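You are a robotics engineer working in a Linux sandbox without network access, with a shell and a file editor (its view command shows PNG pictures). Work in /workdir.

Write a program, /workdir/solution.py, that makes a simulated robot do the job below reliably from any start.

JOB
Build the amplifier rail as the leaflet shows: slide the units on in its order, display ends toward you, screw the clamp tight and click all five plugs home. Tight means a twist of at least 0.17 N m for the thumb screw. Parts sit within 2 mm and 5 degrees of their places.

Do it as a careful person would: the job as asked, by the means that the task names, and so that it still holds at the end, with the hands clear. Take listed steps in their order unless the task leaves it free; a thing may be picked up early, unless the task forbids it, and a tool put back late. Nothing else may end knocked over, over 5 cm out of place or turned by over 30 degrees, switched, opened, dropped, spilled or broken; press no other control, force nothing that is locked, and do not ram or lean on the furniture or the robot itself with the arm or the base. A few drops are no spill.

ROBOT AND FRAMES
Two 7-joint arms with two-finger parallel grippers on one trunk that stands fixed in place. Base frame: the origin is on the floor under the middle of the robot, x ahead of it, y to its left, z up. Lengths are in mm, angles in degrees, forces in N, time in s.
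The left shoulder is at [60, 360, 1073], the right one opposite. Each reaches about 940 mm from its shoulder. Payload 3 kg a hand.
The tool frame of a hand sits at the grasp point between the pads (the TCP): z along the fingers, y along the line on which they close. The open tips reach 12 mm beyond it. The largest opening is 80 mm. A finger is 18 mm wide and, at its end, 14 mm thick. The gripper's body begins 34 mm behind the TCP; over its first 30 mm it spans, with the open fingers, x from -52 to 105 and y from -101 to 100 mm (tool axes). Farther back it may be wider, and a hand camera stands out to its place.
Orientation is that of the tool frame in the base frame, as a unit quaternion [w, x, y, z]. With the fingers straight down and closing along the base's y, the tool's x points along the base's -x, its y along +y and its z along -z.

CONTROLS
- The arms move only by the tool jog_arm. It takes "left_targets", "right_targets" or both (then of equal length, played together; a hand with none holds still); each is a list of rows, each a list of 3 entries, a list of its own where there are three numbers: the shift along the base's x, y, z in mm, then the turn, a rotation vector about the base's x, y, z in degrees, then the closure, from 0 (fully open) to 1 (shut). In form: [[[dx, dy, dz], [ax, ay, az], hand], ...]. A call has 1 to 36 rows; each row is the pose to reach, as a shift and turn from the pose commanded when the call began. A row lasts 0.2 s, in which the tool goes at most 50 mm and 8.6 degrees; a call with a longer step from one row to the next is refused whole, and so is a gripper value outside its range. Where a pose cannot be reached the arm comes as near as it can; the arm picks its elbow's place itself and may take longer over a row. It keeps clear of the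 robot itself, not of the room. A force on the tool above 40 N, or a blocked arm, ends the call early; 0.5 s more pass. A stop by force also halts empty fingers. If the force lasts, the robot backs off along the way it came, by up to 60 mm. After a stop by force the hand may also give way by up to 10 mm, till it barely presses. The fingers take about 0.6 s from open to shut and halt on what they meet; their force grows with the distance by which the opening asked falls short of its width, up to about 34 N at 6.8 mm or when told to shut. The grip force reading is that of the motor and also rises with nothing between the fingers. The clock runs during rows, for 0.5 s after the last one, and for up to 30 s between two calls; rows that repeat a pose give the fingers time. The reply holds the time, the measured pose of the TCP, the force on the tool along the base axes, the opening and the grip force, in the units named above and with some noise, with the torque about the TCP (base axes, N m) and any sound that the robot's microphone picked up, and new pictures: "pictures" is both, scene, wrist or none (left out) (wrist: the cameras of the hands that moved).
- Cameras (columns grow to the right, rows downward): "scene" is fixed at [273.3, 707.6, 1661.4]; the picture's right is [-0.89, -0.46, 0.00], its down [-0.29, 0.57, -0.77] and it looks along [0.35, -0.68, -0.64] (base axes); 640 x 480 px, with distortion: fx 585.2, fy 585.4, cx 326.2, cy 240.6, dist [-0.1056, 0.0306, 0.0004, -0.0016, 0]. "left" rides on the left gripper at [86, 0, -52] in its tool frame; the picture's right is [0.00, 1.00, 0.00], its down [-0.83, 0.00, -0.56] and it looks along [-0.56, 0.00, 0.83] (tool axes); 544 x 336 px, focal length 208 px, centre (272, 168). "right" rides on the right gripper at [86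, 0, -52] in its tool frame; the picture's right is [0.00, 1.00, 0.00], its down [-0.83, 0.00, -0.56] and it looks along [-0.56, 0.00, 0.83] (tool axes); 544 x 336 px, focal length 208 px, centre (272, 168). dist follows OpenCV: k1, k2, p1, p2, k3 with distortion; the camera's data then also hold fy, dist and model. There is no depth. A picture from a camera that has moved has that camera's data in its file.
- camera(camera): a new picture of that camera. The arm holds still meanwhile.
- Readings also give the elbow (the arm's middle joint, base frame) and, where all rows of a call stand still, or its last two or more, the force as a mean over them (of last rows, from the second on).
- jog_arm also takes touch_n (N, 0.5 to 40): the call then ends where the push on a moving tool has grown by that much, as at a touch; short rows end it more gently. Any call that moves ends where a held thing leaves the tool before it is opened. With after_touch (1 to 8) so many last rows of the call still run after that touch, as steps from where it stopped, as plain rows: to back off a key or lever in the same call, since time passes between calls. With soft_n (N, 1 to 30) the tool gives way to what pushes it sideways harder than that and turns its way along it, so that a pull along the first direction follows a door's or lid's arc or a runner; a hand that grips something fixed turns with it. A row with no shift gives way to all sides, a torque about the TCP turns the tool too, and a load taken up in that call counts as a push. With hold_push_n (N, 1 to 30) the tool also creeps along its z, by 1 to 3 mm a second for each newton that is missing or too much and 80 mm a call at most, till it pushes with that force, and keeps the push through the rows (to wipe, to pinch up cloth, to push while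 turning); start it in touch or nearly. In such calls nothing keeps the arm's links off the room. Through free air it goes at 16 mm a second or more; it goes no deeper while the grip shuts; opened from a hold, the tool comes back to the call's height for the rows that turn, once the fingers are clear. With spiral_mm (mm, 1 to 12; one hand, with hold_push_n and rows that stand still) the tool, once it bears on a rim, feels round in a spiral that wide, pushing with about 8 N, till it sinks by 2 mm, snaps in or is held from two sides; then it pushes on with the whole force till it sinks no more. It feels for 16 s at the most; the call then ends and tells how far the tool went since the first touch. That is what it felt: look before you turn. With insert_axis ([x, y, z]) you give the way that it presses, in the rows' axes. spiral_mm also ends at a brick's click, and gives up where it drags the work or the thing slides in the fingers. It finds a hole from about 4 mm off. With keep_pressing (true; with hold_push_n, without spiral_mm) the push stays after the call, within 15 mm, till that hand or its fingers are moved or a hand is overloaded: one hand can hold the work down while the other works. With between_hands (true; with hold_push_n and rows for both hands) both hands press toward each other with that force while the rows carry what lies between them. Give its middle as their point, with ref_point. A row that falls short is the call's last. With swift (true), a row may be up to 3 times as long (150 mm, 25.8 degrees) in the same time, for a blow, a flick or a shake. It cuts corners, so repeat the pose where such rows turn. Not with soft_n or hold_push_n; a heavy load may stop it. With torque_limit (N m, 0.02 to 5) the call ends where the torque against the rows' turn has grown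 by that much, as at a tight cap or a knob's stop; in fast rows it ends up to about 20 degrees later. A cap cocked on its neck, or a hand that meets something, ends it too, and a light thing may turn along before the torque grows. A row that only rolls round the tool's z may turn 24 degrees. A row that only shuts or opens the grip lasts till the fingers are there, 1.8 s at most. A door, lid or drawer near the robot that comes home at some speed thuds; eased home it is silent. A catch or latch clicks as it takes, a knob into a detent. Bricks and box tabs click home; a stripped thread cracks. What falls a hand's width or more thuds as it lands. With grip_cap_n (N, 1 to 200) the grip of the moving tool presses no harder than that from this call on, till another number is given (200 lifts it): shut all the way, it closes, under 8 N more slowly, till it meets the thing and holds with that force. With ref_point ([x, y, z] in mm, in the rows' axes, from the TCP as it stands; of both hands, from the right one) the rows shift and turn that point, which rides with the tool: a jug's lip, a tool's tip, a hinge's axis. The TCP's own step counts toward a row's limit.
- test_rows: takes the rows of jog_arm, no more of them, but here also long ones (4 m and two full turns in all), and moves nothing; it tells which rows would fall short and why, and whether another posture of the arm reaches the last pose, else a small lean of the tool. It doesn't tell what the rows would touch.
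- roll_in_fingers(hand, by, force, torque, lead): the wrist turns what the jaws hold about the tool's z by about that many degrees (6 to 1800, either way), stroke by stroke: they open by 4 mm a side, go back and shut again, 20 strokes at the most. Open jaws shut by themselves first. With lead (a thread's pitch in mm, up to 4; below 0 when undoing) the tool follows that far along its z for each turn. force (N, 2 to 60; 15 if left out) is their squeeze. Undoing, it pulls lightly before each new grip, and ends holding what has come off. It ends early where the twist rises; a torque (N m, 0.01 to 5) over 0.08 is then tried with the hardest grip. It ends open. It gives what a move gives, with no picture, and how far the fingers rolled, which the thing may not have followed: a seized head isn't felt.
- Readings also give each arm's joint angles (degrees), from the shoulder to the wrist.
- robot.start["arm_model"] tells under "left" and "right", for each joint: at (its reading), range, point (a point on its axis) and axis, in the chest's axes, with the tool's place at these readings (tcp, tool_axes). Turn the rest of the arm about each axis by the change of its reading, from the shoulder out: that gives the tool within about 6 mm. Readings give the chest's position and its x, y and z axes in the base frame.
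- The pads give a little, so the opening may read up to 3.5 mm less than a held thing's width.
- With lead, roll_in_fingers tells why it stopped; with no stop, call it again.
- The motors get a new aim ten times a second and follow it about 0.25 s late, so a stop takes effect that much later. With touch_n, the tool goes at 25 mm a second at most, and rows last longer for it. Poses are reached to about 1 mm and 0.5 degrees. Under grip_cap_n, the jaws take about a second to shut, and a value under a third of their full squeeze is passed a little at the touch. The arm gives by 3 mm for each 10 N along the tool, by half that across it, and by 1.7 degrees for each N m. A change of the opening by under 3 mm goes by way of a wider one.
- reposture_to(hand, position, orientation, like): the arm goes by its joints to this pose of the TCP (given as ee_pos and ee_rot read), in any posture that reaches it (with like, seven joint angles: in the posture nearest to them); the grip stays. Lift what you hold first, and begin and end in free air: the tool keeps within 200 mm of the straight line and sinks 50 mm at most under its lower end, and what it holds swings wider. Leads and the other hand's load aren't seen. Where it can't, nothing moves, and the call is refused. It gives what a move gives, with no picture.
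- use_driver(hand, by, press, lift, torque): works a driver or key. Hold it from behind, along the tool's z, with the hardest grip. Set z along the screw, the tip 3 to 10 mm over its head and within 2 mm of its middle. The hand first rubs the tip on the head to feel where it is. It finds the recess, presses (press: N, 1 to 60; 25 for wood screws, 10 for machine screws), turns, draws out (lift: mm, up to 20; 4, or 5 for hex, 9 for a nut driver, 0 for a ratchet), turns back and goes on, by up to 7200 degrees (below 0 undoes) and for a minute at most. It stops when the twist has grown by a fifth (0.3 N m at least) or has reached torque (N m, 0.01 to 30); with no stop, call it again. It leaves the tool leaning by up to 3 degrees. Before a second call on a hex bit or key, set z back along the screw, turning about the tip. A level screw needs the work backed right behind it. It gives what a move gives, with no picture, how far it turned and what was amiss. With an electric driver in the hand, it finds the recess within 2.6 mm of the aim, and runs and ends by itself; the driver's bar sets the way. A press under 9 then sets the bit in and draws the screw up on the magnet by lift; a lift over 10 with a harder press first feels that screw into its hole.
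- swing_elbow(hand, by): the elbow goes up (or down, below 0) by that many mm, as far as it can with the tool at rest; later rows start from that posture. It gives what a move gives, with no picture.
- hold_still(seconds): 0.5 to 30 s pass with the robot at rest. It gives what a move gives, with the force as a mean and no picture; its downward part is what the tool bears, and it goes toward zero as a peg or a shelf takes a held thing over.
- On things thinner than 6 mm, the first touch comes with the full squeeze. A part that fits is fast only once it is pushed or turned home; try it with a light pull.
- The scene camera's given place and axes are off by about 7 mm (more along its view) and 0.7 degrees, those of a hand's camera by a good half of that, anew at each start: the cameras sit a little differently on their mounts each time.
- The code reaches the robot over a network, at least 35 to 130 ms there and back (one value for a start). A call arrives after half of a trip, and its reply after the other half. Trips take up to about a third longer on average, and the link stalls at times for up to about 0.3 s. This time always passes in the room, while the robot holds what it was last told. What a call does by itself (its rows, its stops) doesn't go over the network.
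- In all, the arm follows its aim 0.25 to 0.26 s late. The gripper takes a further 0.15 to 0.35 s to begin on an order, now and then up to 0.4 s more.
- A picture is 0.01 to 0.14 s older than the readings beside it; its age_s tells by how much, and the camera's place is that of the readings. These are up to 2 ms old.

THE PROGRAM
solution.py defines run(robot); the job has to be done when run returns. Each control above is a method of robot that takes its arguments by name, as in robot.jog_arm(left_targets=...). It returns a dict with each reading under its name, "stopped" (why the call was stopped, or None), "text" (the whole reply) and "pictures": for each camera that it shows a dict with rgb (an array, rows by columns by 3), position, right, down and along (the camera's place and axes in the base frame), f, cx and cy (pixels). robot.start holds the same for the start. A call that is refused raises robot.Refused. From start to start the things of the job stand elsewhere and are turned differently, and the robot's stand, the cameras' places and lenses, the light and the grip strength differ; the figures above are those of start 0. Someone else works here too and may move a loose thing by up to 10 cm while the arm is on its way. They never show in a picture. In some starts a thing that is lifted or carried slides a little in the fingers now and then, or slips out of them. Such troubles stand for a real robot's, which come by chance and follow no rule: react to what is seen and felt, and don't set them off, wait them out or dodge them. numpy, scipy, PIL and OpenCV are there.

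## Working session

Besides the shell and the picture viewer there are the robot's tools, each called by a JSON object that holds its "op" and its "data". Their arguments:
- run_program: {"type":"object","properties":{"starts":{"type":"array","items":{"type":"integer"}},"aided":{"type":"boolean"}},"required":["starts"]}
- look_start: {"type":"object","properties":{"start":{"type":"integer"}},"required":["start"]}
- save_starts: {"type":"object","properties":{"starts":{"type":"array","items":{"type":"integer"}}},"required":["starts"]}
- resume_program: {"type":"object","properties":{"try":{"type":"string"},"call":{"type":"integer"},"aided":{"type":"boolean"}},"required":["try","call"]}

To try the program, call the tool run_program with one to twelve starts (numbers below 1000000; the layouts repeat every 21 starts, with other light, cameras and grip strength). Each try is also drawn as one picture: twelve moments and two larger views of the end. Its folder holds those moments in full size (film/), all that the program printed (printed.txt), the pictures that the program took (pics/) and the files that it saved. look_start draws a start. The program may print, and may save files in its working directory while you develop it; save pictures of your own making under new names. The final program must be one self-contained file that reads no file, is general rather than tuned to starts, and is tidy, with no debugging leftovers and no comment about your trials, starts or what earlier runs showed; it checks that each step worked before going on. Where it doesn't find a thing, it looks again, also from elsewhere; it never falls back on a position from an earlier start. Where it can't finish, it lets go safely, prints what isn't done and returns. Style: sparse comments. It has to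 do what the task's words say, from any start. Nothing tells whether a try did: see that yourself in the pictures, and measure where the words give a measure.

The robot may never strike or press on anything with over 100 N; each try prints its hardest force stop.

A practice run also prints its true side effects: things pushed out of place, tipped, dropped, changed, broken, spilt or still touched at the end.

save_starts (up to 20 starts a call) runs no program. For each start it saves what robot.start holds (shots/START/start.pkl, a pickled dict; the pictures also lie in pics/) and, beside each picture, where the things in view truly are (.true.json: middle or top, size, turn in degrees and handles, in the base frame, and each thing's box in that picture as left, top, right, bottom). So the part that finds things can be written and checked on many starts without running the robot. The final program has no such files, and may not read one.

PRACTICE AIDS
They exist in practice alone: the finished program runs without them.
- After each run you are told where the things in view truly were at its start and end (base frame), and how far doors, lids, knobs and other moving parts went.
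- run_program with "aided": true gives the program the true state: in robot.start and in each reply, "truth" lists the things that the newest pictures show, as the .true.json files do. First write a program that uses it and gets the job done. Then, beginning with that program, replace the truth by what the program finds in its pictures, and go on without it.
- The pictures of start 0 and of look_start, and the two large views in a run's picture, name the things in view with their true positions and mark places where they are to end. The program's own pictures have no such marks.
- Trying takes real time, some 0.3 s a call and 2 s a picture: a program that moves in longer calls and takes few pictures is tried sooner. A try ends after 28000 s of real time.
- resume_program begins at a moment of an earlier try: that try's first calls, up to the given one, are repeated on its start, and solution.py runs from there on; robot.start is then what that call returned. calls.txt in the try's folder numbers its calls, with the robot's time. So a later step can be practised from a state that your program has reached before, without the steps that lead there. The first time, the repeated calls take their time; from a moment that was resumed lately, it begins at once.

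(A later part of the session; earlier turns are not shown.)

```bash
cd /workdir; cat src/d_find.py
```

```text
# ---------------------------------------------------------------- finding things

# Brightness, red tint and green tint against the bare table (logarithms), and their spreads.
PAINTS = {
    "table": ((0, 0, 0), (0.08, 0.018, 0.014)),
    "shade": ((-0.3, 0, 0), (0.25, 0.025, 0.018)),
    "white": ((0.27, 0.03, 0.005), (0.13, 0.022, 0.016)),
    "beige": ((0, 0.085, 0.013), (0.3, 0.024, 0.016)),
    "grey": ((-0.25, -0.058, -0.007), (0.22, 0.02, 0.016)),
    "steel": ((-0.25, -0.12, -0.005), (0.35, 0.045, 0.02)),
    "plate": ((-0.85, -0.075, -0.012), (0.3, 0.03, 0.022)),
    "black": ((-1.25, 0, 0), (0.27, 0.035, 0.025)),
    "blue": ((-0.65, -1.05, -0.04), (0.35, 0.3, 0.09)),
    "red": ((-0.85, 1.05, -0.5), (0.35, 0.3, 0.11)),
    "yellow": ((-0.4, 1.3, 0.48), (0.35, 0.35, 0.14)),
    "teal": ((-0.6, -0.85, 0.42), (0.35, 0.25, 0.13)),
    "green": ((-0.6, -0.2, 0.55), (0.35, 0.13, 0.18)),
    "orange": ((-0.4, 1.3, -0.05), (0.35, 0.35, 0.12)),
}
COLOURS = list(PAINTS) + ["display", "hole", "pale"]
ALIKE = {"board": ("rail",), "end unit": ("board",), "gateway": ("board",), "white plug": ("clamp", "white plug")}
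CERTAIN, CLEAR, PLAUSIBLE = 1.25, 1.0, 0.7


def blur(image, sigma):
    return cv2.GaussianBlur(np.asarray(image, np.float32), (0, 0), sigma)


def paint(view, bare):
    """Tells for each pixel how likely each colour is, given pixels of the bare table."""
    def tints(sigma):
        return np.log(blur(view.rgb, sigma) + 4) @ np.float32([[1 / 3, 1, -0.5], [1 / 3, 0, 1], [1 / 3, -1, -0.5]])

    seen = np.dstack([tints(0.7)[..., :1], tints(1.3)[..., 1:]])
    seen -= np.median(sample(seen, bare), 0)
    for limits in ((0.45, 0.05, 0.03), (0.15, 0.035, 0.025)):
        plain = (np.abs(seen) < limits).all(2)[::2, ::2, None]
        drift = blur(seen[::2, ::2] * plain, 9) / (blur(plain, 9)[..., None] + 0.03)
        seen -= cv2.resize(drift, tuple(view.size))
    odds = np.array([np.exp(-0.5 * (((seen - mean) / spread) ** 2).sum(2)) / np.prod(spread) ** 0.5
                     for mean, spread in np.float32(list(PAINTS.values()))])
    odds /= odds.sum(0) + 0.05
    dark = np.clip(-2 * seen[..., 0] - 1, 0, 1)
    dull = np.clip(2.2 - 2.5 * np.hypot(seen[..., 1], seen[..., 2]), 0, 1)
    view.paints = (255 * np.concatenate([odds, [dark * dull, dark, odds[2] + odds[3]]])).astype(np.uint8)


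def edge_maps(view, reach):
    """The clearness of the edges within reach of each pixel, for eight directions."""
    if reach not in view.edges:
        dx, dy = (cv2.Sobel(view.smooth, cv2.CV_32F, *order, scale=0.125) for order in ((1, 0), (0, 1)))
        xx, yy, xy = (dx * dx).sum(2), (dy * dy).sum(2), (dx * dy).sum(2)
        slope, across = np.sqrt(xx + yy), np.arctan2(2 * xy, xx - yy)
        clear = np.clip(1.6 * slope / (slope + 2 + 0.025 * view.smooth.mean(2)) - 0.45, 0, 1)
        clear *= np.clip(slope / (cv2.dilate(slope, np.ones((3, 3))) + 1e-6), 0, 1) ** 2
        disc = cv2.getStructuringElement(cv2.MORPH_ELLIPSE, (2 * reach - 1,) * 2)
        maps = [blur(cv2.dilate(clear * np.maximum(-np.cos(across - k * np.pi / 4), 0) ** 2, disc), 0.6 * reach)
                for k in range(8)]
        view.edges[reach] = (255 * np.array(maps)).astype(np.uint8)
    return view.edges[reach]


class Looks:
    """Points on a shape's edges, on its skin and just around it, with the directions they show from."""
    WAYS = np.float32(Rotation.random(400, 0).apply(Z))

    def __init__(self, shape):
        chance, body = np.random.default_rng(0), [Thing("", shape, Pose())]
        edges = chance.permutation(len(shape.points))[:110]
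        skin, colours, area = [], [], shape.size @ np.roll(shape.size, 1)
        for lo, hi, colour in zip(shape.lo, shape.hi, shape.colours):
            for axis, level in [(a, side[a]) for a in range(3) for side in (lo, hi)]:
                count = round((150 if colour in ("hole", "display") else 60) * np.delete(hi - lo, axis).prod() / area)
                spots = lo + (hi - lo) * chance.uniform(0.15, 0.85, (count, 3))
                spots[:, axis] = level
                skin += list(spots)
                colours += [COLOURS.index(colour)] * count
        halo = shape.middle + (shape.size + 9) * chance.uniform(-0.5, 0.5, (3000, 3))
        halo = halo[np.abs(shape.depth(halo) - 3.8) < 1][:90]
        self.tangents, self.edges, self.skin = np.float32(shape.tangents[edges]), len(edges), len(edges) + len(skin)
        self.colours = np.int32([0] * len(edges) + colours + [COLOURS.index(shape.colours[0])] * len(halo))
        points = np.vstack([shape.points[edges], skin, halo])
        self.shown = np.array([~hidden(points, shape.middle + 1e4 * way, body) for way in self.WAYS])
        self.shown[:, self.skin:] &= [~hidden(halo, shape.middle - 1e4 * way, body) for way in self.WAYS]
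        self.points = np.float32(points - shape.middle)

    def score(self, turns, middles, views, reach, every=1):
        """How well each of the poses explains the pictures."""
        sums, counts = np.zeros((2, 3, len(turns)))
        n, skin = -(-self.edges // every), -(-self.skin // every)
        points, tangents, colours = self.points[::every].T, self.tangents[::every].T, self.colours[::every][n:]
        for view in views:
            camera, (width, height), (cx, cy) = view.camera, view.size.tolist(), view.centre.tolist()
            R, p = np.float32(camera.R.T @ turns), np.float32(camera.local(middles))
            rows = R.transpose(1, 0, 2).reshape(-1, 3)
            (x, y, z), (dx, dy, dz) = ((rows @ a).reshape(3, len(R), -1) for a in (points, tangents))
            z = np.maximum(z + p[:, 2:], 1)
            x, y = (x + p[:, :1]) / z, (y + p[:, 1:2]) / z
            u = np.clip(x * view.f + cx + 0.5, 0, width - 1).astype(np.int32)
            v = np.clip(y * view.f + cy + 0.5, 0, height - 1).astype(np.int32)
            pixel, side = v * width + u, (np.einsum("ni,nij->nj", -p, R) @ self.WAYS.T).argmax(1)
            shown = self.shown[side, ::every] & view.free.take(pixel)
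            way = np.rint(np.arctan2(dy - y[:, :n] * dz, dx - x[:, :n] * dz) * (8 / np.pi)).astype(np.int32) & 7
            found = np.hstack([edge_maps(view, reach).take(way * width * height + pixel[:, :n]),
                               view.paints.take(colours * width * height + pixel[:, n:])])
            sums += np.add.reduceat(found * shown, [0, n, skin], 1, np.int32).T
            counts += np.add.reduceat(shown, [0, n, skin], 1, np.int32).T
        return [1, 0.6, -0.6] @ (sums / (counts + 6 / every)) / 255


looks = functools.cache(Looks)


def rate(thing, views):
    thing.score = looks(thing.shape).score(thing.pose.R[None], thing.middle[None], views, 1)[0]
    return thing.quality


def calibrate(thing, views):
    """Finds how the camera sits on its mount, from pictures of one level thing from several sides."""
    chance, best, mount = np.random.default_rng(0), np.zeros((1, 6)), views[0].mount
    mount[:] = 0
    for reach, scale in ((3, 1), (3, 0.7), (3, 0.5), (2, 0.3), (2, 0.2), (1, 0.1)):
        tries = chance.choice(best, 1500) + chance.normal(0, scale, (1500, 6)) * (10, 10, 1.2, 4, 4, 4)
        turns, middles = turn(tries[:, 2:3] * Z, 1) @ thing.pose.R, thing.middle + tries[:, :2] @ [X, Y]
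        scores = sum(looks(thing.shape).score(turns, middles - tries[:, 3:] @ v.camera.R.T, [v], reach) for v in views)
        best = tries[np.argsort(-scores)[:30]]
    i = scores.argmax()
    thing.pose, mount[:3] = Pose(middles[i] - turns[i] @ thing.shape.middle, turns[i]), tries[i, 3:]
    fit([thing], views, reaches=(3, 2, 2, 1.5, 1.5, 1.5), mounts=[mount])
    return rate(thing, views)


def rests(name):
    """The turns in which a thing can lie on a level surface."""
    if name == "screw":
        return [turn(Y, 78.6), turn(Y, 180)]
    if name in ("rail", "board", "leaflet"):
        return [turn(X, -30 * (name == "leaflet"))]
    return [turn(X, a) for a in (0, 90, 180, 270)] + [turn(Y, a) for a in (90, 270)]


def drop(shape, R):
    """The height of a shape's middle above the surface that it rests on."""
    return -((shape.points - shape.middle) @ R[2]).min() if shape.size.max() < 200 else R[2] @ shape.middle


def grid(*axes):
    return np.stack(np.meshgrid(*axes, indexing="ij"), -1).reshape(-1, len(axes))


def floor(points, things):
    """The height of whatever lies under the points."""
    top = np.full(len(points), TABLE)
    for thing in things:
        if thing.pose.R[2, 2] > 0.99:
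            p = thing.pose.local(points)[:, None, :2]
            over = ((p > thing.shape.lo[:, :2]) & (p < thing.shape.hi[:, :2])).all(2)
            top = np.maximum(top, (over * (thing.pose.p[2] + thing.shape.hi[:, 2])).max(1))
    return top


def best_views(point, views, others, count=5):
    views = [v for v in views if v.inside(v.project(point), 10) and v.shows(point[None], others)[0]]
    return sorted(views, key=lambda v: np.linalg.norm(v.camera.p - point))[:count]


def search(name, turns, middles, views, others, loose=False, spread=4.0):
    """Improves the most likely of these poses at random, then fits the best ones."""
    shape, chance = SHAPES[name], np.random.default_rng(0)
    score, found = looks(shape).score, []
    free = np.array([1, 1, loose]), np.array([loose, loose, 1])
    batches = [slice(i, i + 800) for i in range(0, len(turns), 800)]
    scores = np.concatenate([score(turns[batch], middles[batch], views, 3, 2) for batch in batches])
    for keep, reach, scale in ((60, 3, 1), (40, 3, 0.7), (24, 2, 0.5), (16, 2, 0.3), (10, 1, 0.2), (8, 1, 0.12)):
        pick, tries = np.argsort(-scores)[:keep], 40 if loose else 14
        steps = chance.normal(0, spread * scale, (2, len(pick), tries, 3)) * (np.arange(tries) > 0)[:, None]
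        middles = middles[pick, None] + steps[0] * free[0]
        twist = (steps[1] * free[1] * 100 / shape.size.max()).reshape(-1, 3)
        turns = turn(twist, 1).reshape(len(pick), tries, 3, 3) @ turns[pick, None]
        scores = score(turns.reshape(-1, 3, 3), middles.reshape(-1, 3), views, reach).reshape(len(pick), tries)
        pick = np.arange(len(pick)), scores.argmax(1)
        turns, middles, scores = turns[pick], middles[pick], scores[pick]
    for i in np.argsort(-scores)[:3]:
        found.append(Thing(name, shape, Pose(middles[i] - turns[i] @ shape.middle, turns[i]), FREE if loose else FLAT))
        fit(found[-1:], views, others, (2, 1.5, 1.5))
        rate(found[-1], views)
    return max(found, key=lambda thing: thing.quality)


def seam(thing, views):
    """How much more clearly the end unit's seam shows where this pose has it than on the other side."""
    lines = np.zeros(2)
    for view in views if thing.name == "end unit" else ():
        eye = thing.pose.local(view.camera.p)
        face, strips = [6 * np.sign(eye[0])], np.arange(-3, 3.1, 0.25)[:, None]
        upright = grid(face, [11], np.arange(9, 34, 0.7))[:, None] + strips * Y
        level = grid(face, np.arange(13, 29, 0.7), [26.5])[:, None] + strips * Z
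        both = thing.pose(np.vstack([upright, level]) * np.reshape([1, 1, 1, 1, -1, 1], (2, 1, 1, 3)))
        if abs(unit(eye)[0]) > 0.45 and view.shows(both[:, :, 12].reshape(-1, 3)).all():
            grey = np.log(sample(view.rgb, view.project(both)).mean(3) + 4)
            lines += np.median(np.abs(2 * grey[..., 4:-4] - grey[..., :-8] - grey[..., 8:]).max(2), 1)
    return np.clip(np.log((lines[0] + 0.01) / (lines[1] + 0.01)), -1, 1)


def best_twin(thing, views, others, lead=0.0):
    """The best of the half turns that leave a thing's outline nearly the same; upright, if in doubt."""
    if thing.name == "screw":
        axis = thing.pose.R[:, 2]
        level = unit(np.cross(Z if abs(axis[2]) < 0.99 else -X, axis))
        thing.pose.R = np.array([np.cross(level, axis), level, axis]).T
    if thing.name not in PARTS or thing.name == "screw":
        return thing
    middle = Pose(thing.shape.middle)
    twins = [thing.at(thing.pose * middle * Pose(R=turn(axis, 180)) * middle.inv()) for axis in (X, Y, Z)]
    for twin in twins:
        fit([twin], views, others, (2, 1.5, 1.5))
        rate(twin, views)
    return max([thing] + twins,
               key=lambda twin: merit(twin, others) + 0.15 * seam(twin, views) + lead * (twin is thing))


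def clearance(thing, others):
    """How far the thing is from all that could bear it."""
    gaps = [gap(thing, other) for other in others if other.name != "leaflet"]
    return min(gaps + [thing.pose(thing.shape.points)[:, 2].min() - TABLE])


def merit(thing, others):
    """The thing's quality, less what speaks against its pose: hovering, sinking in, lying upside down."""
    return thing.quality - 0.06 * np.clip(abs(clearance(thing, others)) - 1.2, 0, 5) + 0.04 * thing.pose.R[2, 2]


def search_at(name, spot, views, others):
    """The thing whose coloured body is near that spot, lying flat unless a tilt explains the pictures better."""
    shape, small, chance = SHAPES[name], name in PARTS, np.random.default_rng(0)
    views = best_views(spot, views, others)
    if len(views) < 2:
        return None
    extent = (shape.hi[0] - shape.lo[0]).max()
    steps = np.linspace(-1, 1, 5) * (3 + extent / 7) if small else np.linspace(-1, 1, 15) * extent / 3.5
    spots, body = spot + grid(steps, steps, [0]), (shape.lo[0] + shape.hi[0]) / 2 - shape.middle
    spots[:, 2] = floor(spots, others)
    level = np.array([turn(Z, a) @ R for R in rests(name) for a in range(0, 360, 15 if small else 6)])
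    middles = np.vstack([spots - R @ body * [1, 1, 0] + drop(shape, R) * Z for R in level])
    found = [best_twin(search(name, np.repeat(level, len(spots), 0), middles, views, others), views, others)]
    if small and merit(found[0], others) < CERTAIN and any(gap(found[0], o) < 10 for o in others):
        near_level = turn(chance.normal(0, 8, (5000, 3)), 1) @ chance.choice(level[:24], 5000)
        for turns in (near_level, Rotation.random(12000, 0).as_matrix()):
            middles = spot + chance.normal(0, steps[-1] / 2, (len(turns), 3)) - turns @ body
            found.append(best_twin(search(name, turns, middles, views, others, loose=True), views, others))
    return max(found, key=lambda thing: merit(thing, others) + 0.08 * (thing.slack is FLAT))


def spots_for(name, views, area, others):
    """The places in the area where most views agree on the thing's colour, best first."""
    shape = SHAPES[name]
    axes = [np.arange(*limits, 4.0) for limits in area] + [TABLE + np.array([6, 15, 24, 33, 45, 58])]
    spots = grid(*axes)
    total, weights = np.zeros(len(spots)), np.full(len(spots), 0.3)
    for view in views:
        u, v = np.clip(view.project(spots) + 0.5, 0, view.size - 1).astype(int).T
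        alike = view.covered([o for o in others if o.name in ALIKE.get(name, ()) + ("leaflet",)], 2)
        likely = view.paints[COLOURS.index(shape.colours[0])] * (view.on_bench & ~alike)
        weight = view.free[v, u] * (200 / np.linalg.norm(spots - view.camera.p, axis=1)) ** 2
        total += weight * likely[v, u] / 255
        weights += weight
    votes = (total / weights).reshape([len(a) for a in axes])
    smooth = blur(votes.max(2) ** 2, (shape.hi[0] - shape.lo[0]).max() / 24)
    peaks = np.argwhere((smooth == ndimage.maximum_filter(smooth, 7)) & (smooth > 0.01))
    peaks = sorted(peaks, key=lambda peak: -smooth[tuple(peak)])
    spots = [spots.reshape(*votes.shape, 3)[i, j, votes[i, j].argmax()] for i, j in peaks]
    return [spot for spot in spots if all(o.shape.depth(o.pose.local([spot]))[0] > 1 for o in others)]


def possible(thing, others):
    """Tells whether the thing neither hovers nor lies inside others."""
    points = thing.pose(thing.shape.probes)
    sunk = np.any([other.shape.depth(other.pose.local(points)) < -1 for other in others], 0).mean()
    inside = [other.shape.depth(other.pose.local([thing.middle]))[0] < 2.5 for other in others if other.name != "rail"]
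    return -7 < clearance(thing, others) < 5 and sunk < 0.25 and not any(inside)


def find(name, views, area, others):
    best = None
    for spot in spots_for(name, views, area, others)[:4]:
        thing = search_at(name, spot, views, others)
        if not thing or not possible(thing, others):
            continue
        if thing.quality > max(best.quality if best else 0, PLAUSIBLE + 0.15 * (thing.slack is FREE)):
            best = thing
            if best.quality > CERTAIN:
                break
    return best


def find_held(part, tool, view, others):
    """The part as it sits between the pads now. It is likelier to have sunk than to have turned or gone sideways."""
    axes = pad_axes(tool.R)
    slides = grid(np.arange(-6, 7, 2), np.arange(-24, 3, 1.5), np.arange(-21, 22, 3))
    turns = turn(slides[:, 2:] * axes[:, 1], 1)
    middles = tool.p + turns @ (part.middle - tool.p) + slides[:, :2] @ axes[:, [0, 2]].T
    turns = turns @ part.pose.R
    i = (looks(part.shape).score(turns, middles, [view], 2) - np.abs(slides) @ [0.01, 0.003, 0.004]).argmax()
    starts = [(part.pose.moved(-sunk * axes[:, 2]), 0.1) for sunk in (0, 2, 4, 7, 10)]
    starts += [(part.pose, 3), (Pose(middles[i] - turns[i] @ part.shape.middle, turns[i]), 1)]
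    guesses = [Thing(part.name, part.shape, pose, slack([mm, 1, 2], [0.5, 5, 0.5], axes, tool.p - pose.p))
               for pose, mm in starts]
    for guess in guesses:
        fit([guess], [view], others)

    def worth(guess):
        change = guess.pose * part.pose.inv()
        along, _, up = np.abs((change(tool.p) - tool.p) @ axes)
        shown = min(1, guess.seen / (guesses[0].seen + 1))
        turned = change.apart(Pose())[1] * (0.022 if "plug" in part.name else 0.006)
        return guess.support * shown ** 0.5 - min(0.1 * along, 0.12) - 0.004 * up - turned

    return max(guesses, key=worth)


def find_leaflet(rail, views):
    """Its panels repeat and its edge is a double line, so shifted fits are weighed against each other."""
    shape, R = SHAPES["leaflet"], rail.pose.R @ rests("leaflet")[0]

    def whiteness(leaflet):
        points, white = leaflet.pose(grid(np.arange(-200, 201, 8), [0], np.arange(3, 60, 5))), COLOURS.index("white")
        paper = [sample(view.paints[white], view.project(points))[view.shows(points, [rail])] for view in views]
        return np.concatenate(paper + [[0]]).mean() / 255

    def shifted(leaflet, xs, ys, yaws):
        out, pose = [], leaflet.pose
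        for x, y, yaw in grid(xs, ys, yaws):
            out.append(leaflet.at(Pose(pose(x * X) + y * rail.pose.R[:, 1], turn(Z, yaw) @ pose.R)))
            fit(out[-1:], views, [rail], (3, 2, 1.5, 1.5))
        return out

    middles = rail.pose(grid(np.arange(-100, 260, 8), np.arange(140, 330, 6), [drop(shape, R)]))
    turns = [turn(Z, a) @ R for a in np.arange(-15, 16, 2.5)]
    near = sorted(views, key=lambda v: -v.shows(rail.pose(grid(np.arange(-150, 300, 20), [170], [30, 60]))).sum())[:5]
    best = search("leaflet", np.repeat(turns, len(middles), 0), np.tile(middles, (len(turns), 1)), near, [rail])
    for _ in range(2):
        panels = shifted(best, 100.5 * np.arange(-2, 3), [0], [0])
        best = max(panels, key=lambda thing: thing.support + whiteness(thing))
        for shifts in (([0], range(-12, 13, 4), (-2, 0, 2)), (range(-20, 21, 5), [0], [0]),
                       ([0], (-8, 0, 8), (-1, 0, 1))):
            best = max(shifted(best, *shifts), key=lambda thing: thing.support)
    return best
```

```bash
cd /workdir; cat dev/gw.py; cat src/i_job.py
```

```text
from rj import *
import os
def replay(d):
    fs=[f for f in sorted(glob.glob('/workdir/runs/%s/pics/*.json'%d)) if '/000_' not in f]
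    j=Job(Fake(0)); it=iter(fs)
    def look_from(arm,pose,jitter=0):
        f=next(it); assert arm.side in f,f
        p=json.load(open(f)); p['rgb']=cv2.imread(f[:-4]+'png')[...,::-1]
        arm.look=lambda: View(p,arm.mount,camera_pose(p)*arm.lens.inv(),80); v=j.look(arm); v.file=f; j.all.append(v); return [v]
    j.all=[]; j.look_from=look_from; j.park=lambda arm:None; j.look_all_over=lambda *a:None
    j.survey(0); return j
if __name__=='__main__':
    j=replay(sys.argv[1]); print(j.missing()); V=j.all
    for t in j.things: print(d(j,t),t.middle.round())
    sp=spots_for('gateway',V,j.area(),j.things); print(np.round(sp))
    for s in sp[:4]+[np.array([836,-158,758.])]:
        t=search_at('gateway',s,V,j.things); print(s,t and (d(j,t),t.middle.round(),possible(t,j.things)))
    B=best_views(np.array([836,-158,758.]),V,[],6); ims=[]
    for v in B:
        al=v.covered([o for o in j.things if o.name in ('board','leaflet')],2)
        ims+=[cv2.rotate(v.rgb[...,::-1].astype(np.uint8),1),cv2.rotate(np.dstack([v.paints[COLOURS.index('grey')],v.paints[COLOURS.index('grey')],(al*90).astype(np.uint8)]),1)]
    mont(ims,4)


# ---------------------------------------------------------------- the job

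class Job(Handler):
    def __init__(self, robot):
        super().__init__(robot)
        self.started = None

    def offset(self, place, pose):
        return self.rail.pose.local(pose.p) - place.home

    def height(self, place):
        return self.offset(place, self.right.load_pose())[2]

    def align(self, views):
        """Fits the rail anew, with all that is on it, as the hand sees it from here."""
        held = [self.right.load] if self.right.load else []
        rail = Thing("rail", self.rail.shape, self.rail.pose, slack([1, 1, 0.01], [0.01, 0.01, 0.15]))
        fit([rail], views, self.beside(self.rail) + held, (3, 2, 1.5, 1.5))
        if rail.support > 0.2:
            self.rail.pose = rail.pose
            self.mounted = self.assembly(PLACES[:len(self.mounted)])

    def seen_in(self, place, views):
        """The place's part, fitted where the pictures show it best along its way in."""
        shape, give = SHAPES[place.name], slack(0.5 + 3 * place.out, 1.5, self.rail.pose.R)
        poses = [self.seat(place, out) for out in np.arange(0, place.length + 0.5)]
        turns, middles = np.array([pose.R for pose in poses]), np.array([pose(shape.middle) for pose in poses])
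        scores = looks(shape).score(turns, middles, views, 1)
        parts = [Thing(place.name, shape, poses[i], give) for i in (round(place.released), 0, scores.argmax())]
        for part in parts:
            fit([part], views, self.fittings + self.mounted, (3, 2, 1.5, 1.5))
            rate(part, views)
        return max(parts, key=lambda part: part.quality + 0.1 * (part is parts[1] and not place.released))

    def confirm(self, place, out=0.0):
        """Looks whether the part that was just let go is in its place, or at most that far out; tells how far."""
        for again in (False, True):
            views = self.views_of(self.seat(place)(SHAPES[place.name].middle)) if again else [self.look(self.right)]
            self.align(views)
            part = self.seen_in(place, views)
            offset = self.offset(place, part.pose)
            left = np.clip(offset @ place.out, -1.5, out)
            if part.quality > 0.6 and np.linalg.norm(offset - left * place.out) < 2:
                return max(left, 0.0)
        raise Trouble(f"the {place} is not in its place", part)

    def take(self, place):
        """Gets the part into the right hand, over its place or where it already is on its way in."""
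        arm, part, self.started = self.right, self.started, None
        if part in self.loose:
            grip, yaw = self.ways_in(place)[0]
            grip = Grip(Pose(R=turn(Z, yaw)) * grip.pose, grip.width)
            self.hover(arm, part, grip, MARGINS[-1])
            self.grasp(arm, part, grip)
            return 0, False
        yaw = self.fetch(place)
        mouth, onward = self.way_in(place, yaw, arm.hold)
        self.travel(arm, mouth, 22, onward)
        self.check_ready(place, yaw)
        return yaw, True

    def check_ready(self, place, yaw):
        """Looks at the held part and the rail, and whether the part can go in as it is held; gives the picture."""
        arm = self.right
        view = self.check_hold(arm)
        self.align([view])
        near = any(np.less(arm.hold.pose.apart(grip.pose), (7, 12)).all() for grip in mounting_grips(place.name))
        if not near or not arm.hold.fits(arm, self.seat(place, place.released, yaw), self.around(), -1.5):
            raise Trouble(f"the {place.name} has slid in the fingers")
        return view

    # units and clamp

    def set_on(self, place, yaw):
        arm = self.right
        for aside in (0, 0, 0.8, -0.8):
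            mouth = self.seat(place, place.length, yaw).moved(aside * self.rail.pose.R[:, 1])
            arm.settle(mouth.moved(9 * Z) * arm.hold.pose)
            arm.move(arm.aim.moved(-13 * Z), mm=1, touch_n=3.5)
            if self.height(place) < 1.5:
                return arm.go(arm.aim.moved(0.3 * Z))
            arm.go(arm.aim.moved(8 * Z), mm=3)
            self.check_ready(place, yaw)
        raise Trouble(f"the {place.name} does not go onto the rail")

    def slide(self, place):
        arm, along = self.right, self.rail.pose.R[:, 0]
        for lift in (0, 0.7, -0.5, 0.3):
            left = self.offset(place, arm.load_pose())[0]
            if left < 7 or not arm.move(arm.aim.moved((6 - left) * along), mm=4, touch_n=10):
                arm.move(arm.aim.moved(-12 * along), mm=0.5, touch_n=8)
            left = self.offset(place, arm.load_pose())[0]
            if not arm.holding() or self.height(place) > 3.5:
                raise Trouble(f"the {place.name} does not run on the rail")
            if left < 3.5:
                return
            arm.move(arm.aim.moved(5 * along), mm=1, touch_n=10)
            arm.move(arm.aim.moved(-5 * Z), mm=0.7, touch_n=4)
            arm.go(arm.aim.moved(lift * Z))
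        arm.move(arm.aim.moved((place.length - left - 5) * along), mm=4, touch_n=12)
        raise Trouble(f"the {place.name} sticks on the rail")

    def slide_on(self, place):
        yaw, in_the_air = self.take(place)
        if in_the_air:
            self.set_on(place, yaw)
        self.slide(place)
        self.let_go(self.right)
        self.confirm(place)

    # screw and plugs

    def over_hole(self, place, yaw):
        """Holds the part just over its hole, as both are seen in one picture; a plug comes down wide of the last."""
        arm, (high, wide) = self.right, (5, 0) if place.name == "screw" else (13, -1.5)
        arm.settle(self.seat(place, place.length + high, yaw) * arm.hold.pose)
        view = self.check_ready(place, yaw)
        base = next(thing for thing in self.mounted if thing.name == place.base)
        seen = Thing(base.name, base.shape, base.pose, slack([0.4, 0.7, 0.1], [0.1, 0.1, 0.4], base.pose.R))
        fit([seen], [view], self.beside(base) + [arm.load], (2, 1.5, 1.5))
        for height, aside in ((high, wide), (3, wide), (3, 0)):
            mouth = self.seat(place, place.length + height, yaw)
            arm.settle(Pose([*seen.pose([aside, place.home[1], 0])[:2], mouth.p[2]], mouth.R) * arm.hold.pose)

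    def lower_to(self, place, height, mm, force):
        self.right.move(self.right.aim.moved((height - self.height(place)) * Z), mm=mm, touch_n=force)

    def feel_in(self, force):
        self.right.move(self.right.aim, rest=2, hold_push_n=force, spiral_mm=3.5, insert_axis=[0, 0, -1])

    def press_home(self, place):
        """Pushes the plug down, again and harder while it is nearly home but has not clicked."""
        arm = self.right
        for depth, force in ((-9, 23), (-13, 26), (-15, 28)):
            self.lower_to(place, depth, 0.7, force)
            arm.go(arm.pose, rest=1)
            if arm.clicked or self.height(place) > 4:
                return

    def resists(self):
        """Tells whether the held part stays put under a light pull."""
        arm, start = self.right, self.right.pose
        fast = arm.move(arm.aim.moved(4 * Z), mm=0.4, rest=1, touch_n=4) and arm.pose.p[2] < start.p[2] + 1.5
        arm.move(arm.aim.moved(-10 * Z), mm=0.7, touch_n=15)
        arm.go(arm.pose, rest=1)
        return bool(fast)

    def plug_in(self, place):
        arm, (yaw, in_the_air) = self.right, self.take(place)
        for attempt in range(3):
            arm.clicked = False
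            if in_the_air or attempt:
                self.over_hole(place, yaw)
                self.lower_to(place, 3, 0.7, 5)
            if self.height(place) > place.length - (3 if attempt else 1.2):
                self.feel_in(18)
            if not arm.clicked and self.height(place) < place.length - 1.2:
                self.press_home(place)
            else:
                arm.go(arm.pose, rest=1)
            home = self.height(place) < 4 and (arm.clicked or self.resists())
            if home or arm.move(arm.aim.moved((place.length + 4 - self.height(place)) * Z), mm=0.7, touch_n=6):
                if not home:
                    self.press_home(place)
                self.let_go(arm)
                self.confirm(place)
                return
        raise Trouble(f"the {place} does not click home")

    def stand_screw(self, place):
        arm, (yaw, _) = self.right, self.take(place)
        for attempt in range(3):
            self.over_hole(place, yaw)
            if attempt:
                self.feel_in(6)
            self.lower_to(place, 3, 1, 3)
            if self.height(place) < place.length - 8:
                self.let_go(arm)
                return
            arm.go(arm.aim.moved(8 * Z), mm=2, touch_n=8)
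        raise Trouble("the screw does not go into the clamp")

    def screw_tight(self, place):
        arm, started, self.started = self.right, self.started, None
        if started in self.loose:
            self.loose.remove(started)
        else:
            self.stand_screw(place)

        def head(out, yaw=45):
            return Pose(self.seat(place, out + 56).p, pointing(arm.neutral(self.rail.middle) + yaw))

        def come_over(out):
            if max(arm.aim.apart(head(out + 35))) > 15:
                self.started = Thing("screw", SHAPES["screw"], self.seat(place, out))
                self.loose.append(self.started)
                self.travel(arm, head(out + 35), onward=[head(0), head(0, 55), head(0, -130)], opening=40)
                self.loose.remove(self.started)
                self.started = None

        come_over(place.released)
        left, slips = self.confirm(place, 12), 0
        for _ in range(9):
            come_over(left)
            arm.settle(head(left + 18))
            arm.go(arm.true(head(left)), mm=3, touch_n=5)
            tight = arm.roll(min(360 * left + 200, 1500), 0.28 if slips < 2 else 0.22, 1.0 if left > 0.5 else 0.01)
            arm.go(arm.aim.moved(35 * Z), head(left + 35), rest=1)
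            slips, left = slips + (left < 0.5), self.confirm(place, 12)
            if tight and left < 2.7:
                return
        raise Trouble("the screw does not get tight", Thing("screw", SHAPES["screw"], self.seat(place, left)))

    # the whole

    def recover(self, trouble):
        """Empties the hands and finds out where the part in question is now."""
        lost, place = [trouble.part] if trouble.part else [], self.todo[0]
        for arm in (self.left, self.right):
            start = arm.aim
            if arm.holding():
                if not arm.move(start.moved(25 * Z), mm=2, touch_n=6) and arm.holding():
                    self.put_away(arm)
                    continue
                arm.move(start, mm=2, touch_n=6)
            if arm.load:
                lost.append(self.let_go(arm))
        for part in lost:
            views = self.locate(part)
            if part.name == place.name and gap(part, self.lane, 40) < 40:
                inside = self.seen_in(place, views)
                rivals = [other for other in self.loose if other.name == part.name and gap(other, inside) < 0]
                needed = max([0.75] + [other.quality - 0.15 for other in rivals])
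                if (rivals or part.name in self.missing()) and inside.quality > needed:
                    self.loose = [other for other in self.loose if other not in rivals] + [inside]
                    self.started = inside
            if part.name in self.missing():
                self.look_for(part.name)
            for other in self.loose:
                other.trusted |= other.name == part.name and np.linalg.norm(other.middle - part.middle) < 3

    def insist(self, step, tries):
        trouble = None
        for attempt in range(tries):
            try:
                if trouble and self.fittings[2:]:
                    self.recover(trouble)
                    if attempt % 4 == 0:
                        self.look_all_over(15)
                return step(attempt)
            except Trouble as error:
                print("Trying again:", error)
                trouble = error
        raise trouble

    def mount(self, place):
        if place.name in SLIDERS:
            self.slide_on(place)
        elif place.name == "screw":
            self.screw_tight(place)
        else:
            self.plug_in(place)

    def build(self):
        self.insist(lambda attempt: self.survey(15 * attempt), 3)
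        while self.todo:
            place = self.todo[0]
            self.insist(lambda _: self.mount(place), 12)
            self.mounted += self.assembly([self.todo.pop(0)])

    def leave(self):
        for arm in (self.left, self.right):
            with contextlib.suppress(Trouble):
                if arm.holding():
                    self.recover(Trouble(""))
            with contextlib.suppress(Trouble):
                if arm.load:
                    self.let_go(arm)
                self.travel(arm, arm.home)


def run(robot):
    job = Job(robot)
    try:
        job.build()
    except Exception as trouble:
        print("Gave up:", trouble)
    job.leave()
    print("Not done: " + ", ".join(map(str, job.todo)) if job.todo else "The rail is built.")
```

```bash
cd /workdir; cat src/g_bench.py; cat dev/rj.py; ls runs | tail -50
```

```text
# ---------------------------------------------------------------- the bench

# Where the hands look from (x, y, yaw): for the rail in the base frame, then for the parts in the rail's frame.
FIRST_LOOKS = [(600, -220, 0), (690, -70, -70), (690, -180, 80), (600, -330, 30), (600, 20, -50)]
TOUR = {
    "right": [(120, 10, 240), (340, -40, 230), (300, -140, 70), (420, -70, 100), (440, 70, 90), (300, 50, 30),
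              (60, -120, 60)],
    "left": [(-30, -130, 70), (-120, -20, -10), (-200, -60, -80), (-230, 40, 70), (-200, -130, 100), (-70, -90, 140)],
}
OPEN_AIR = [((-150, -150, 130), (400, 20, 300)), ((0, -150, 130), (300, -60, 300)), ((80, -90, 200), (200, -50, 300))]
SWING, UNWOUND = 35, (-18, 17, 0, 107, 0, 56, -18)


class Bench:
    """What is known about the things on the bench, and the moves that find out more."""

    def __init__(self, robot):
        self.robot, self.left, self.right = robot, Arm(robot, "left"), Arm(robot, "right")
        self.rail, self.room, self.fittings, self.mounted, self.loose = None, [], [], [], []
        self.chance = np.random.default_rng(0)

    @property
    def things(self):
        return self.fittings + self.mounted + self.loose

    def beside(self, part):
        return [thing for thing in self.things if thing is not part]

    def around(self, part=None):
        return self.beside(part) + self.room

    def missing(self):
        known = self.mounted + self.loose + [arm.load for arm in (self.left, self.right) if arm.load]
        return list((Counter(PARTS) - Counter(thing.name for thing in known)).elements())

    # moving

    @property
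    def tall(self):
        return [thing for thing in self.around() if thing.name in ("leaflet", "walls")]

    def postures(self, arm, joints):
        """The joints with the elbow swung in or out by more and more steps, while the arm stays clear."""
        yield 0, joints
        last = {1: joints, -1: joints}
        for count, side in itertools.product((1, 2, 3), (1, -1)):
            if side in last:
                last[side] = arm.swivel(last[side], side * SWING)
                if arm.within(last[side]) and not in_the_way(arm.links(last[side]), self.tall, -15):
                    yield side * count, last[side]
                else:
                    del last[side]

    def swing_for(self, arm, first, steps, tight=False):
        """How often the elbow has to be swung in for the arm to pass the steps, and the joints after them.

        A tight passage may leave less room, and may leave it to the arm to get past a joint's limit.
        """
        things = self.tall + self.room[:1]
        for swing, joints in self.postures(arm, first):
            doubt = 0
            for pose in steps:
                before, joints = joints, arm.follow(joints, pose)
                doubt = min(250, doubt + arm.doubt(before, joints) + 30 * (not arm.within(joints)))
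                if not (tight or arm.within(joints)) or in_the_way(arm.links(joints, doubt), things, -15 * tight):
                    break
            else:
                return swing, joints
        return None

    def hand_passes(self, arm, steps, caution):
        tall = self.tall
        return not any(arm.stretch(pose) > 716 or in_the_way(arm.bulk(pose), tall, 0, caution) for pose in steps)

    def route(self, arm, goal, onward=(), tight=False):
        """A way up over everything and across that keeps off the leaflet and the walls, and the joints at its end."""
        tops = [thing.pose(thing.shape.corners)[:, 2].max() for thing in self.things if thing.name != "leaflet"]
        hull = np.vstack([HULL, arm.hold.pose.local(arm.load.shape.corners)]) if arm.load else HULL
        hang = max(-(hull @ pose.R[2]).min() for pose in arm.steps([goal], 1000, 15) + [arm.aim])
        height = max(tops + [TABLE + 80]) + (25 if arm.load else 12) + hang
        up, over = (Pose([*pose.p[:2], max(height, pose.p[2])], pose.R) for pose in (arm.aim, goal))
        down = arm.steps([goal, *onward], 40, 10, over)
        if not self.hand_passes(arm, down, 0):
            return None
        first, ways = functools.reduce(arm.follow, arm.steps([up]), arm.joints), [[up, over]]
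        for lo, hi in OPEN_AIR if self.rail else ():
            inner = [Pose(self.rail.pose(np.clip(self.rail.pose.local(end.p), lo, hi)), end.R) for end in (up, over)]
            ways.append([up, *inner, over])
        for way in ways:
            legs, passage = [arm.steps([end], 40, 10, start) for start, end in zip(way, way[1:])], (0, first)
            if self.hand_passes(arm, sum(legs, []), 0.6):
                for leg in legs + [down]:
                    passage = passage and self.swing_for(arm, passage[1], leg, tight)
                if passage:
                    return way, passage[1]
        return None

    def low_way(self, arm, way, end, onward):
        """The way let down to a little over the things, so that the load has not far to fall; None if the arm minds."""
        steps, things, heights = arm.steps(way, 25, 8, way[0]), self.around(), []
        for pose in steps:
            falls = itertools.takewhile(lambda mm: not in_the_way(arm.bulk(pose.moved(-mm * Z)), things, 26),
                                        range(7, 99, 7))
            heights.append(pose.p[2] - max(falls, default=0))
        heights[0], heights[-1] = max(heights[0], arm.aim.p[2]), max(heights[-1], end.p[2])
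        apart = np.abs(np.arange(len(steps)) - np.arange(len(steps))[:, None])
        heights = (heights - 10 * np.maximum(apart - 1, 0)).max(1)
        low = [Pose([*pose.p[:2], height], pose.R) for pose, height in zip(steps, heights)]
        passage = self.hand_passes(arm, low, 0) and self.swing_for(arm, arm.joints, arm.steps(low + onward, 40, 10))
        return low if passage and passage[0] == 0 else None

    def prepare(self, arm, leg):
        """Swings the elbow to where the next leg of the way needs it."""
        steps = arm.steps(leg, 40, 10)
        passage = self.swing_for(arm, arm.joints, steps) or self.swing_for(arm, arm.joints, steps, tight=True)
        if not passage:
            raise Trouble("no free way for the elbow")
        if passage[0]:
            arm.go(arm.aim.moved(15 * Z))
        for _ in range(abs(passage[0])):
            arm.reposture(arm.swivel(arm.joints, SWING * np.sign(passage[0])))

    def travel(self, arm, goal, short=0.0, onward=(), opening=None):
        """Goes to the goal, or stays that much above it."""
        other = self.left if arm is self.right else self.right
        if goal is not arm.home and other.aim.apart(other.home)[0] > 40:
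            self.park(other)
        route = self.route(arm, goal, onward) or self.route(arm, goal, onward, tight=True)
        if not route:
            raise Trouble("no free way for the arm")
        (up, *across), pace, end = route[0], 30 if arm.load else 45, goal.moved(short * Z)
        low = arm.load and self.low_way(arm, route[0], end, [goal, *onward])
        if low:
            arm.go(*low, mm=pace, rest=1)
            across = []
        elif max(up.apart(arm.aim)) > 1:
            arm.go(up, mm=pace)
        arm.closure = 1 - opening / 80 if opening else arm.closure
        for pose in across:
            if max(pose.apart(arm.aim)) > 1:
                self.prepare(arm, [pose])
                arm.go(pose, mm=pace, rest=1)
        self.prepare(arm, [goal, *onward])
        among, drop = end.p[2] < TABLE + 140, arm.aim.p[2] - end.p[2]
        if among and drop > 70:
            arm.go(end.moved(50 * Z), mm=pace, rest=1)
        if among:
            arm.go(end, mm=5, rest=1, touch_n=8)
        elif abs(drop) > 1 or opening and arm.opening < opening - 3:
            arm.go(end, mm=pace, rest=2)

    def park(self, arm):
        self.travel(arm, arm.home)
        if arm is self.left and abs(arm.joints[2]) > 30:
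            with contextlib.suppress(Trouble):
                arm.reposture(UNWOUND)

    # looking

    def look(self, arm):
        view = arm.look()
        bare = grid(np.arange(-310, 590, 8), np.arange(-210, 200, 8), [0.2])
        bare = self.rail.pose(bare) if self.rail else grid(np.arange(560, 850, 8), np.arange(-500, 200, 8), [TABLE])
        bare = bare[view.shows(bare)]
        bare = bare[view.shows(bare, self.things)]
        if len(bare) >= 20:
            paint(view, view.project(bare))
        if self.rail:
            ground = self.rail.pose.local(view.ground())
            view.on_bench = ((ground > BENCH.lo + 6) & (ground < BENCH.hi - 6))[..., :2].all(2)
        return view

    def look_from(self, arm, pose, jitter=0.0):
        *shift, yaw = self.chance.uniform(-jitter, jitter, 4)
        pose = Pose(pose.p + shift, turn(Z, yaw) @ pose.R)
        while arm.stretch(pose) > 700:
            pose = pose.moved(10 * unit((arm.shoulder - pose.p) * [1, 1, 0]))
        if not self.route(arm, pose):
            return []
        self.travel(arm, pose, opening=80)
        return [self.look(arm)]

    def tour(self, arm, jitter=0.0):
        poses = [self.rail.pose * Pose([x, y, 160], pointing(yaw)) for x, y, yaw in TOUR[arm.side]]
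        return [view for pose in poses for view in self.look_from(arm, pose, jitter)]

    def views_of(self, target, count=3, height=150):
        """Pictures of a spot from different sides."""
        arm = self.right if self.rail.pose.local(target)[0] > -110 else self.left
        options, yaws, views = [], [], []
        for yaw in np.arange(0, 360, 30) + self.chance.uniform(0, 30):
            for back in range(0, 300, 25):
                inward = unit((arm.shoulder - target) * [1, 1, 0] + 400 * arm.sign * -Y)
                pose = Pose(np.r_[target[:2], TABLE + height] + back * inward, pointing(yaw))
                x, y, z = (pose * arm.lens).local(target)
                if abs(x) < 0.9 * z and -0.55 * z < y < 0.4 * z and fits(arm, pose, 80, self.around(), 10):
                    options.append((back, arm.stance(pose)[1], pose))
                    break

        def drawback(option):
            back, yaw, _ = option
            sameness = sum(max(0, 80 - abs(yaw - used)) for used in yaws)
            return back + 3 * sameness + 0.2 * abs(yaw - arm.stance(arm.aim)[1])

        while options and len(views) < count:
            _, yaw, pose = options.pop(np.argmin([drawback(option) for option in options]))
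            views += self.look_from(arm, pose)
            yaws.append(yaw)
        return views

    # finding

    def find_rail(self, jitter):
        self.rail, self.right.mount[:] = None, 0
        self.park(self.left)
        poses = [Pose([x, y, TABLE + 165], pointing(yaw)) for x, y, yaw in FIRST_LOOKS[:5 if jitter else 3]]
        views = [view for pose in poses for view in self.look_from(self.right, pose, jitter)]
        for spot in spots_for("rail", views, ((560, 950), (-500, 200)), [])[:5]:
            rail = search_at("rail", spot, views, [])
            if rail and calibrate(rail, views) > CLEAR:
                self.rail, self.fittings = rail, [rail]
                self.right.home = rail.pose * Pose([350, -90, 190], pointing(90))
                self.room = [Thing("bench", BENCH, rail.pose), Thing("walls", WALLS, rail.pose)]
                return views
            self.right.mount[:] = 0
        raise Trouble("the rail was not found")

    def survey(self, jitter):
        views = self.find_rail(jitter) + self.tour(self.right, jitter)
        fit([self.rail], views, reaches=(3, 2, 2, 1.5, 1.5, 1, 1), mounts=[self.right.mount])
        more = self.tour(self.left, jitter)
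        with_rail = [view for view in more if view.inside(view.project(self.rail.middle))]
        if len(with_rail) < 2 or calibrate(self.rail.at(self.rail.pose), with_rail) < PLAUSIBLE:
            raise Trouble("the left camera does not show the rail")
        views += more
        self.fittings.append(find_leaflet(self.rail, views))
        board = find("board", views, self.area(), self.fittings)
        if not board or self.fittings[-1].support < 0.25:
            raise Trouble("the leaflet or the plug board was not found")
        self.fittings.append(board)
        self.take_stock(views, self.area())
        if self.missing():
            self.look_all_over(15)

    def area(self, middle=None, radius=150):
        corners = self.rail.pose(grid([BENCH.lo[0, 0], BENCH.hi[0, 0]], [BENCH.lo[0, 1], 230], [0]))
        lo, hi = corners.min(0) + 10, corners.max(0) - 10
        if middle is not None:
            lo, hi = np.maximum(lo, middle - radius), np.minimum(hi, middle + radius)
        return np.c_[lo, hi][:2]

    def follow_board(self, views):
        board = self.fittings[-1]
        near, seen = best_views(board.middle, views, []), board.at(board.pose)
        if len(near) > 1:
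            fit([seen], near, self.beside(board), (3, 2, 1.5))
            if rate(seen, near) < CERTAIN:
                rival = search_at("board", board.middle, near, self.fittings[:-1])
                seen = rival if rival and rival.quality > seen.quality else seen
            if seen.quality > CLEAR:
                board.pose = seen.pose

    def take_stock(self, views, area):
        """Forgets the loose parts that the pictures do not bear out, and looks for the missing ones."""
        self.follow_board(views)
        doubted = []
        for part in self.loose[:]:
            others = self.beside(part)
            near = best_views(part.middle, views, others)
            if len(near) > 1 and (np.abs(part.middle[:2] - area.mean(1)) < np.ptp(area, axis=1) / 2).all():
                again = part.at(part.pose)
                fit([again], near, others, (3, 2, 1.5))
                if rate(again, near) < 0.9:
                    self.loose.remove(part)
                    doubted += [again] * int(again.quality > 0.6)
        for name in self.missing():
            found = [part for part in doubted if part.name == name and possible(part, self.things)]
            found += filter(None, [find(name, views, area, self.things)])
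            if found:
                self.loose.append(max(found, key=lambda part: part.quality))

    def locate(self, part):
        """Looks anew for a part around where it was last known; gives the pictures."""
        self.loose = [other for other in self.loose if other is not part]
        views = self.views_of(part.middle)
        self.take_stock(views, self.area(part.middle))
        return views

    def look_all_over(self, jitter):
        self.take_stock(self.tour(self.right, jitter) + self.tour(self.left, jitter), self.area())

    def look_for(self, name):
        for jitter in (10, 25):
            if name in self.missing():
                self.look_all_over(jitter)
from pv import *
from cal import Fake
def restore(S,i,n):
    s=S[i]; j=Job(Fake(n)); mk=lambda k:[Thing(a,SHAPES[a],Pose(p,R)) for a,p,R in s[k]]
    j.fittings,j.mounted,j.loose=mk('fittings'),mk('mounted'),mk('loose'); j.rail=j.fittings[0]
    j.room=[Thing("bench", BENCH, j.rail.pose), Thing("walls", WALLS, j.rail.pose)]; j.todo=PLACES[len(j.mounted):]
    return j
def view(j,s):
    arm=j.left if s['hand']=='left' else j.right; arm.mount[:]=s['mount']; arm.look=lambda: mkv(s,arm.mount); return j.look(arm)
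def d(j,t): return '%s@%s yaw%.0f tilt%.1f q%.2f/%.2f'%(t.name,j.rail.pose.local(t.pose.p).round(1),heading(t.pose.R[:,0]),angle(t.pose.R[:,2],Z),t.score,t.support)
036_start3039
036_start3041
036_start3042
037_start4032
037_start4033
037_start4034
037_start4035
037_start4036
037_start4037
037_start4038
037_start4039
037_start4040
037_start4041
037_start4042
037_start4043
038_start4044
038_start4045
038_start4046
038_start4047
038_start4048
038_start4049
038_start4050
038_start4051
038_start4052
038_start5042
038_start5046
038_start5049
039_start4050
039_start4051
040_start4051
041_start4051
042_start6049
042_start6051
042_start6052
042_start6055
042_start6056
042_start6058
042_start6061
042_start6062
042_start6064
042_start6066
042_start6067
042_start6068
043_start6049
044_start6051
045_start6049
046_start6051
047_start6049
048_start6049
049_start6049
```

```bash
cd /workdir; diff -r src /tmp/src_ctx11; cat runs/042_start6056/printed.txt; cd dev; export OMP_NUM_THREADS=1 OPENBLAS_NUM_THREADS=1; time python gw.py 042_start6056
```

```text
diff -r src/i_job.py /tmp/src_ctx11/i_job.py
133,141d132
<     def press_home(self, place):
<         """Pushes the plug down, again and harder while it is nearly home but has not clicked."""
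<         arm = self.right
<         for depth, force in ((-9, 23), (-13, 26), (-15, 28)):
<             self.lower_to(place, depth, 0.7, force)
<             arm.go(arm.pose, rest=1)
<             if arm.clicked or self.height(place) > 4:
<                 return
< 
160,162c151,152
<                 self.press_home(place)
<             else:
<                 arm.go(arm.pose, rest=1)
---
>                 self.lower_to(place, -9, 0.7, 23)
>             arm.go(arm.pose, rest=1)
166c156,157
<                     self.press_home(place)
---
>                     self.lower_to(place, -9, 0.7, 23)
>                     arm.go(arm.pose, rest=1)
Trying again: no gateway was found
Trying again: no gateway was found
Trying again: the end unit may lie the other way round
The rail is built.
['gateway']
rail@[0. 0. 0.] yaw-90 tilt0.0 q0.68/0.70 [ 774. -114.  763.]
leaflet@[ 86.4 127.4  -0. ] yaw-88 tilt30.0 q0.00/0.44 [ 988. -121.  864.]
board@[-128.5   19.3   -0. ] yaw98 tilt0.0 q0.76/0.68 [794.  91. 753.]
blue amplifier@[ 286.2 -152.7    0. ] yaw136 tilt0.0 q0.91/0.63 [ 622. -324.  759.]
red amplifier@[400.2   1.4  -0. ] yaw91 tilt0.0 q0.79/0.63 [ 775. -438.  759.]
yellow amplifier@[ 366.9 -132.5    0. ] yaw83 tilt0.0 q0.80/0.59 [ 642. -405.  759.]
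teal amplifier@[ 466.2 -139.7    0. ] yaw-174 tilt0.0 q0.82/0.61 [ 634. -504.  759.]
end unit@[355.1 167.   -0. ] yaw-17 tilt0.0 q0.78/0.55 [ 941. -393.  758.]
clamp@[263.4  35.5  -0. ] yaw-113 tilt0.0 q0.84/0.67 [ 810. -301.  750.]
screw@[ 28.5 -88.9   3.1] yaw147 tilt78.6 q0.64/0.56 [662. -51. 749.]
green plug@[  54.2 -109.    -0. ] yaw145 tilt0.0 q0.78/0.50 [665. -92. 752.]
white plug@[-162.2  -74.6    5. ] yaw-87 tilt90.0 q0.67/0.60 [688. 122. 745.]
white plug@[-116.8  -96.3   -0. ] yaw152 tilt0.0 q0.67/0.64 [678.  79. 752.]
white plug@[ 122.3 -107.8    0. ] yaw-177 tilt0.0 q0.60/0.62 [ 667. -160.  752.]
white plug@[ 230.4 -110.8    0. ] yaw-165 tilt0.0 q0.60/0.57 [ 663. -268.  752.]
[[ 812. -143.  773.]
 [ 632. -503.  785.]
 [ 624. -303.  746.]
 [ 592. -331.  773.]]
[ 811.84193014 -143.10706657  773.        ] ('gateway@[108.3  31.5   6. ] yaw2 tilt0.0 q0.25/0.21', array([ 806., -146.,  764.]), True)
[ 631.84193014 -503.10706657  785.        ] ('gateway@[ 466.7 -146.     0. ] yaw-175 tilt0.0 q0.28/0.32', array([ 628., -504.,  758.]), False)
[ 623.84193014 -303.10706657  746.        ] ('gateway@[ 275.6 -163.2    5.2] yaw-54 tilt21.0 q0.27/0.30', array([ 616., -317.,  762.]), True)
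[ 591.84193014 -331.10706657  773.        ] ('gateway@[ 281.9 -157.     0. ] yaw136 tilt0.0 q0.24/0.35', array([ 617., -320.,  758.]), False)
[ 836. -158.  758.] ('gateway@[119.6  61.3  -0. ] yaw2 tilt0.0 q0.34/0.55', array([ 836., -158.,  758.]), True)
real	0m49.167s
user	0m44.674s
sys	0m1.550s
```

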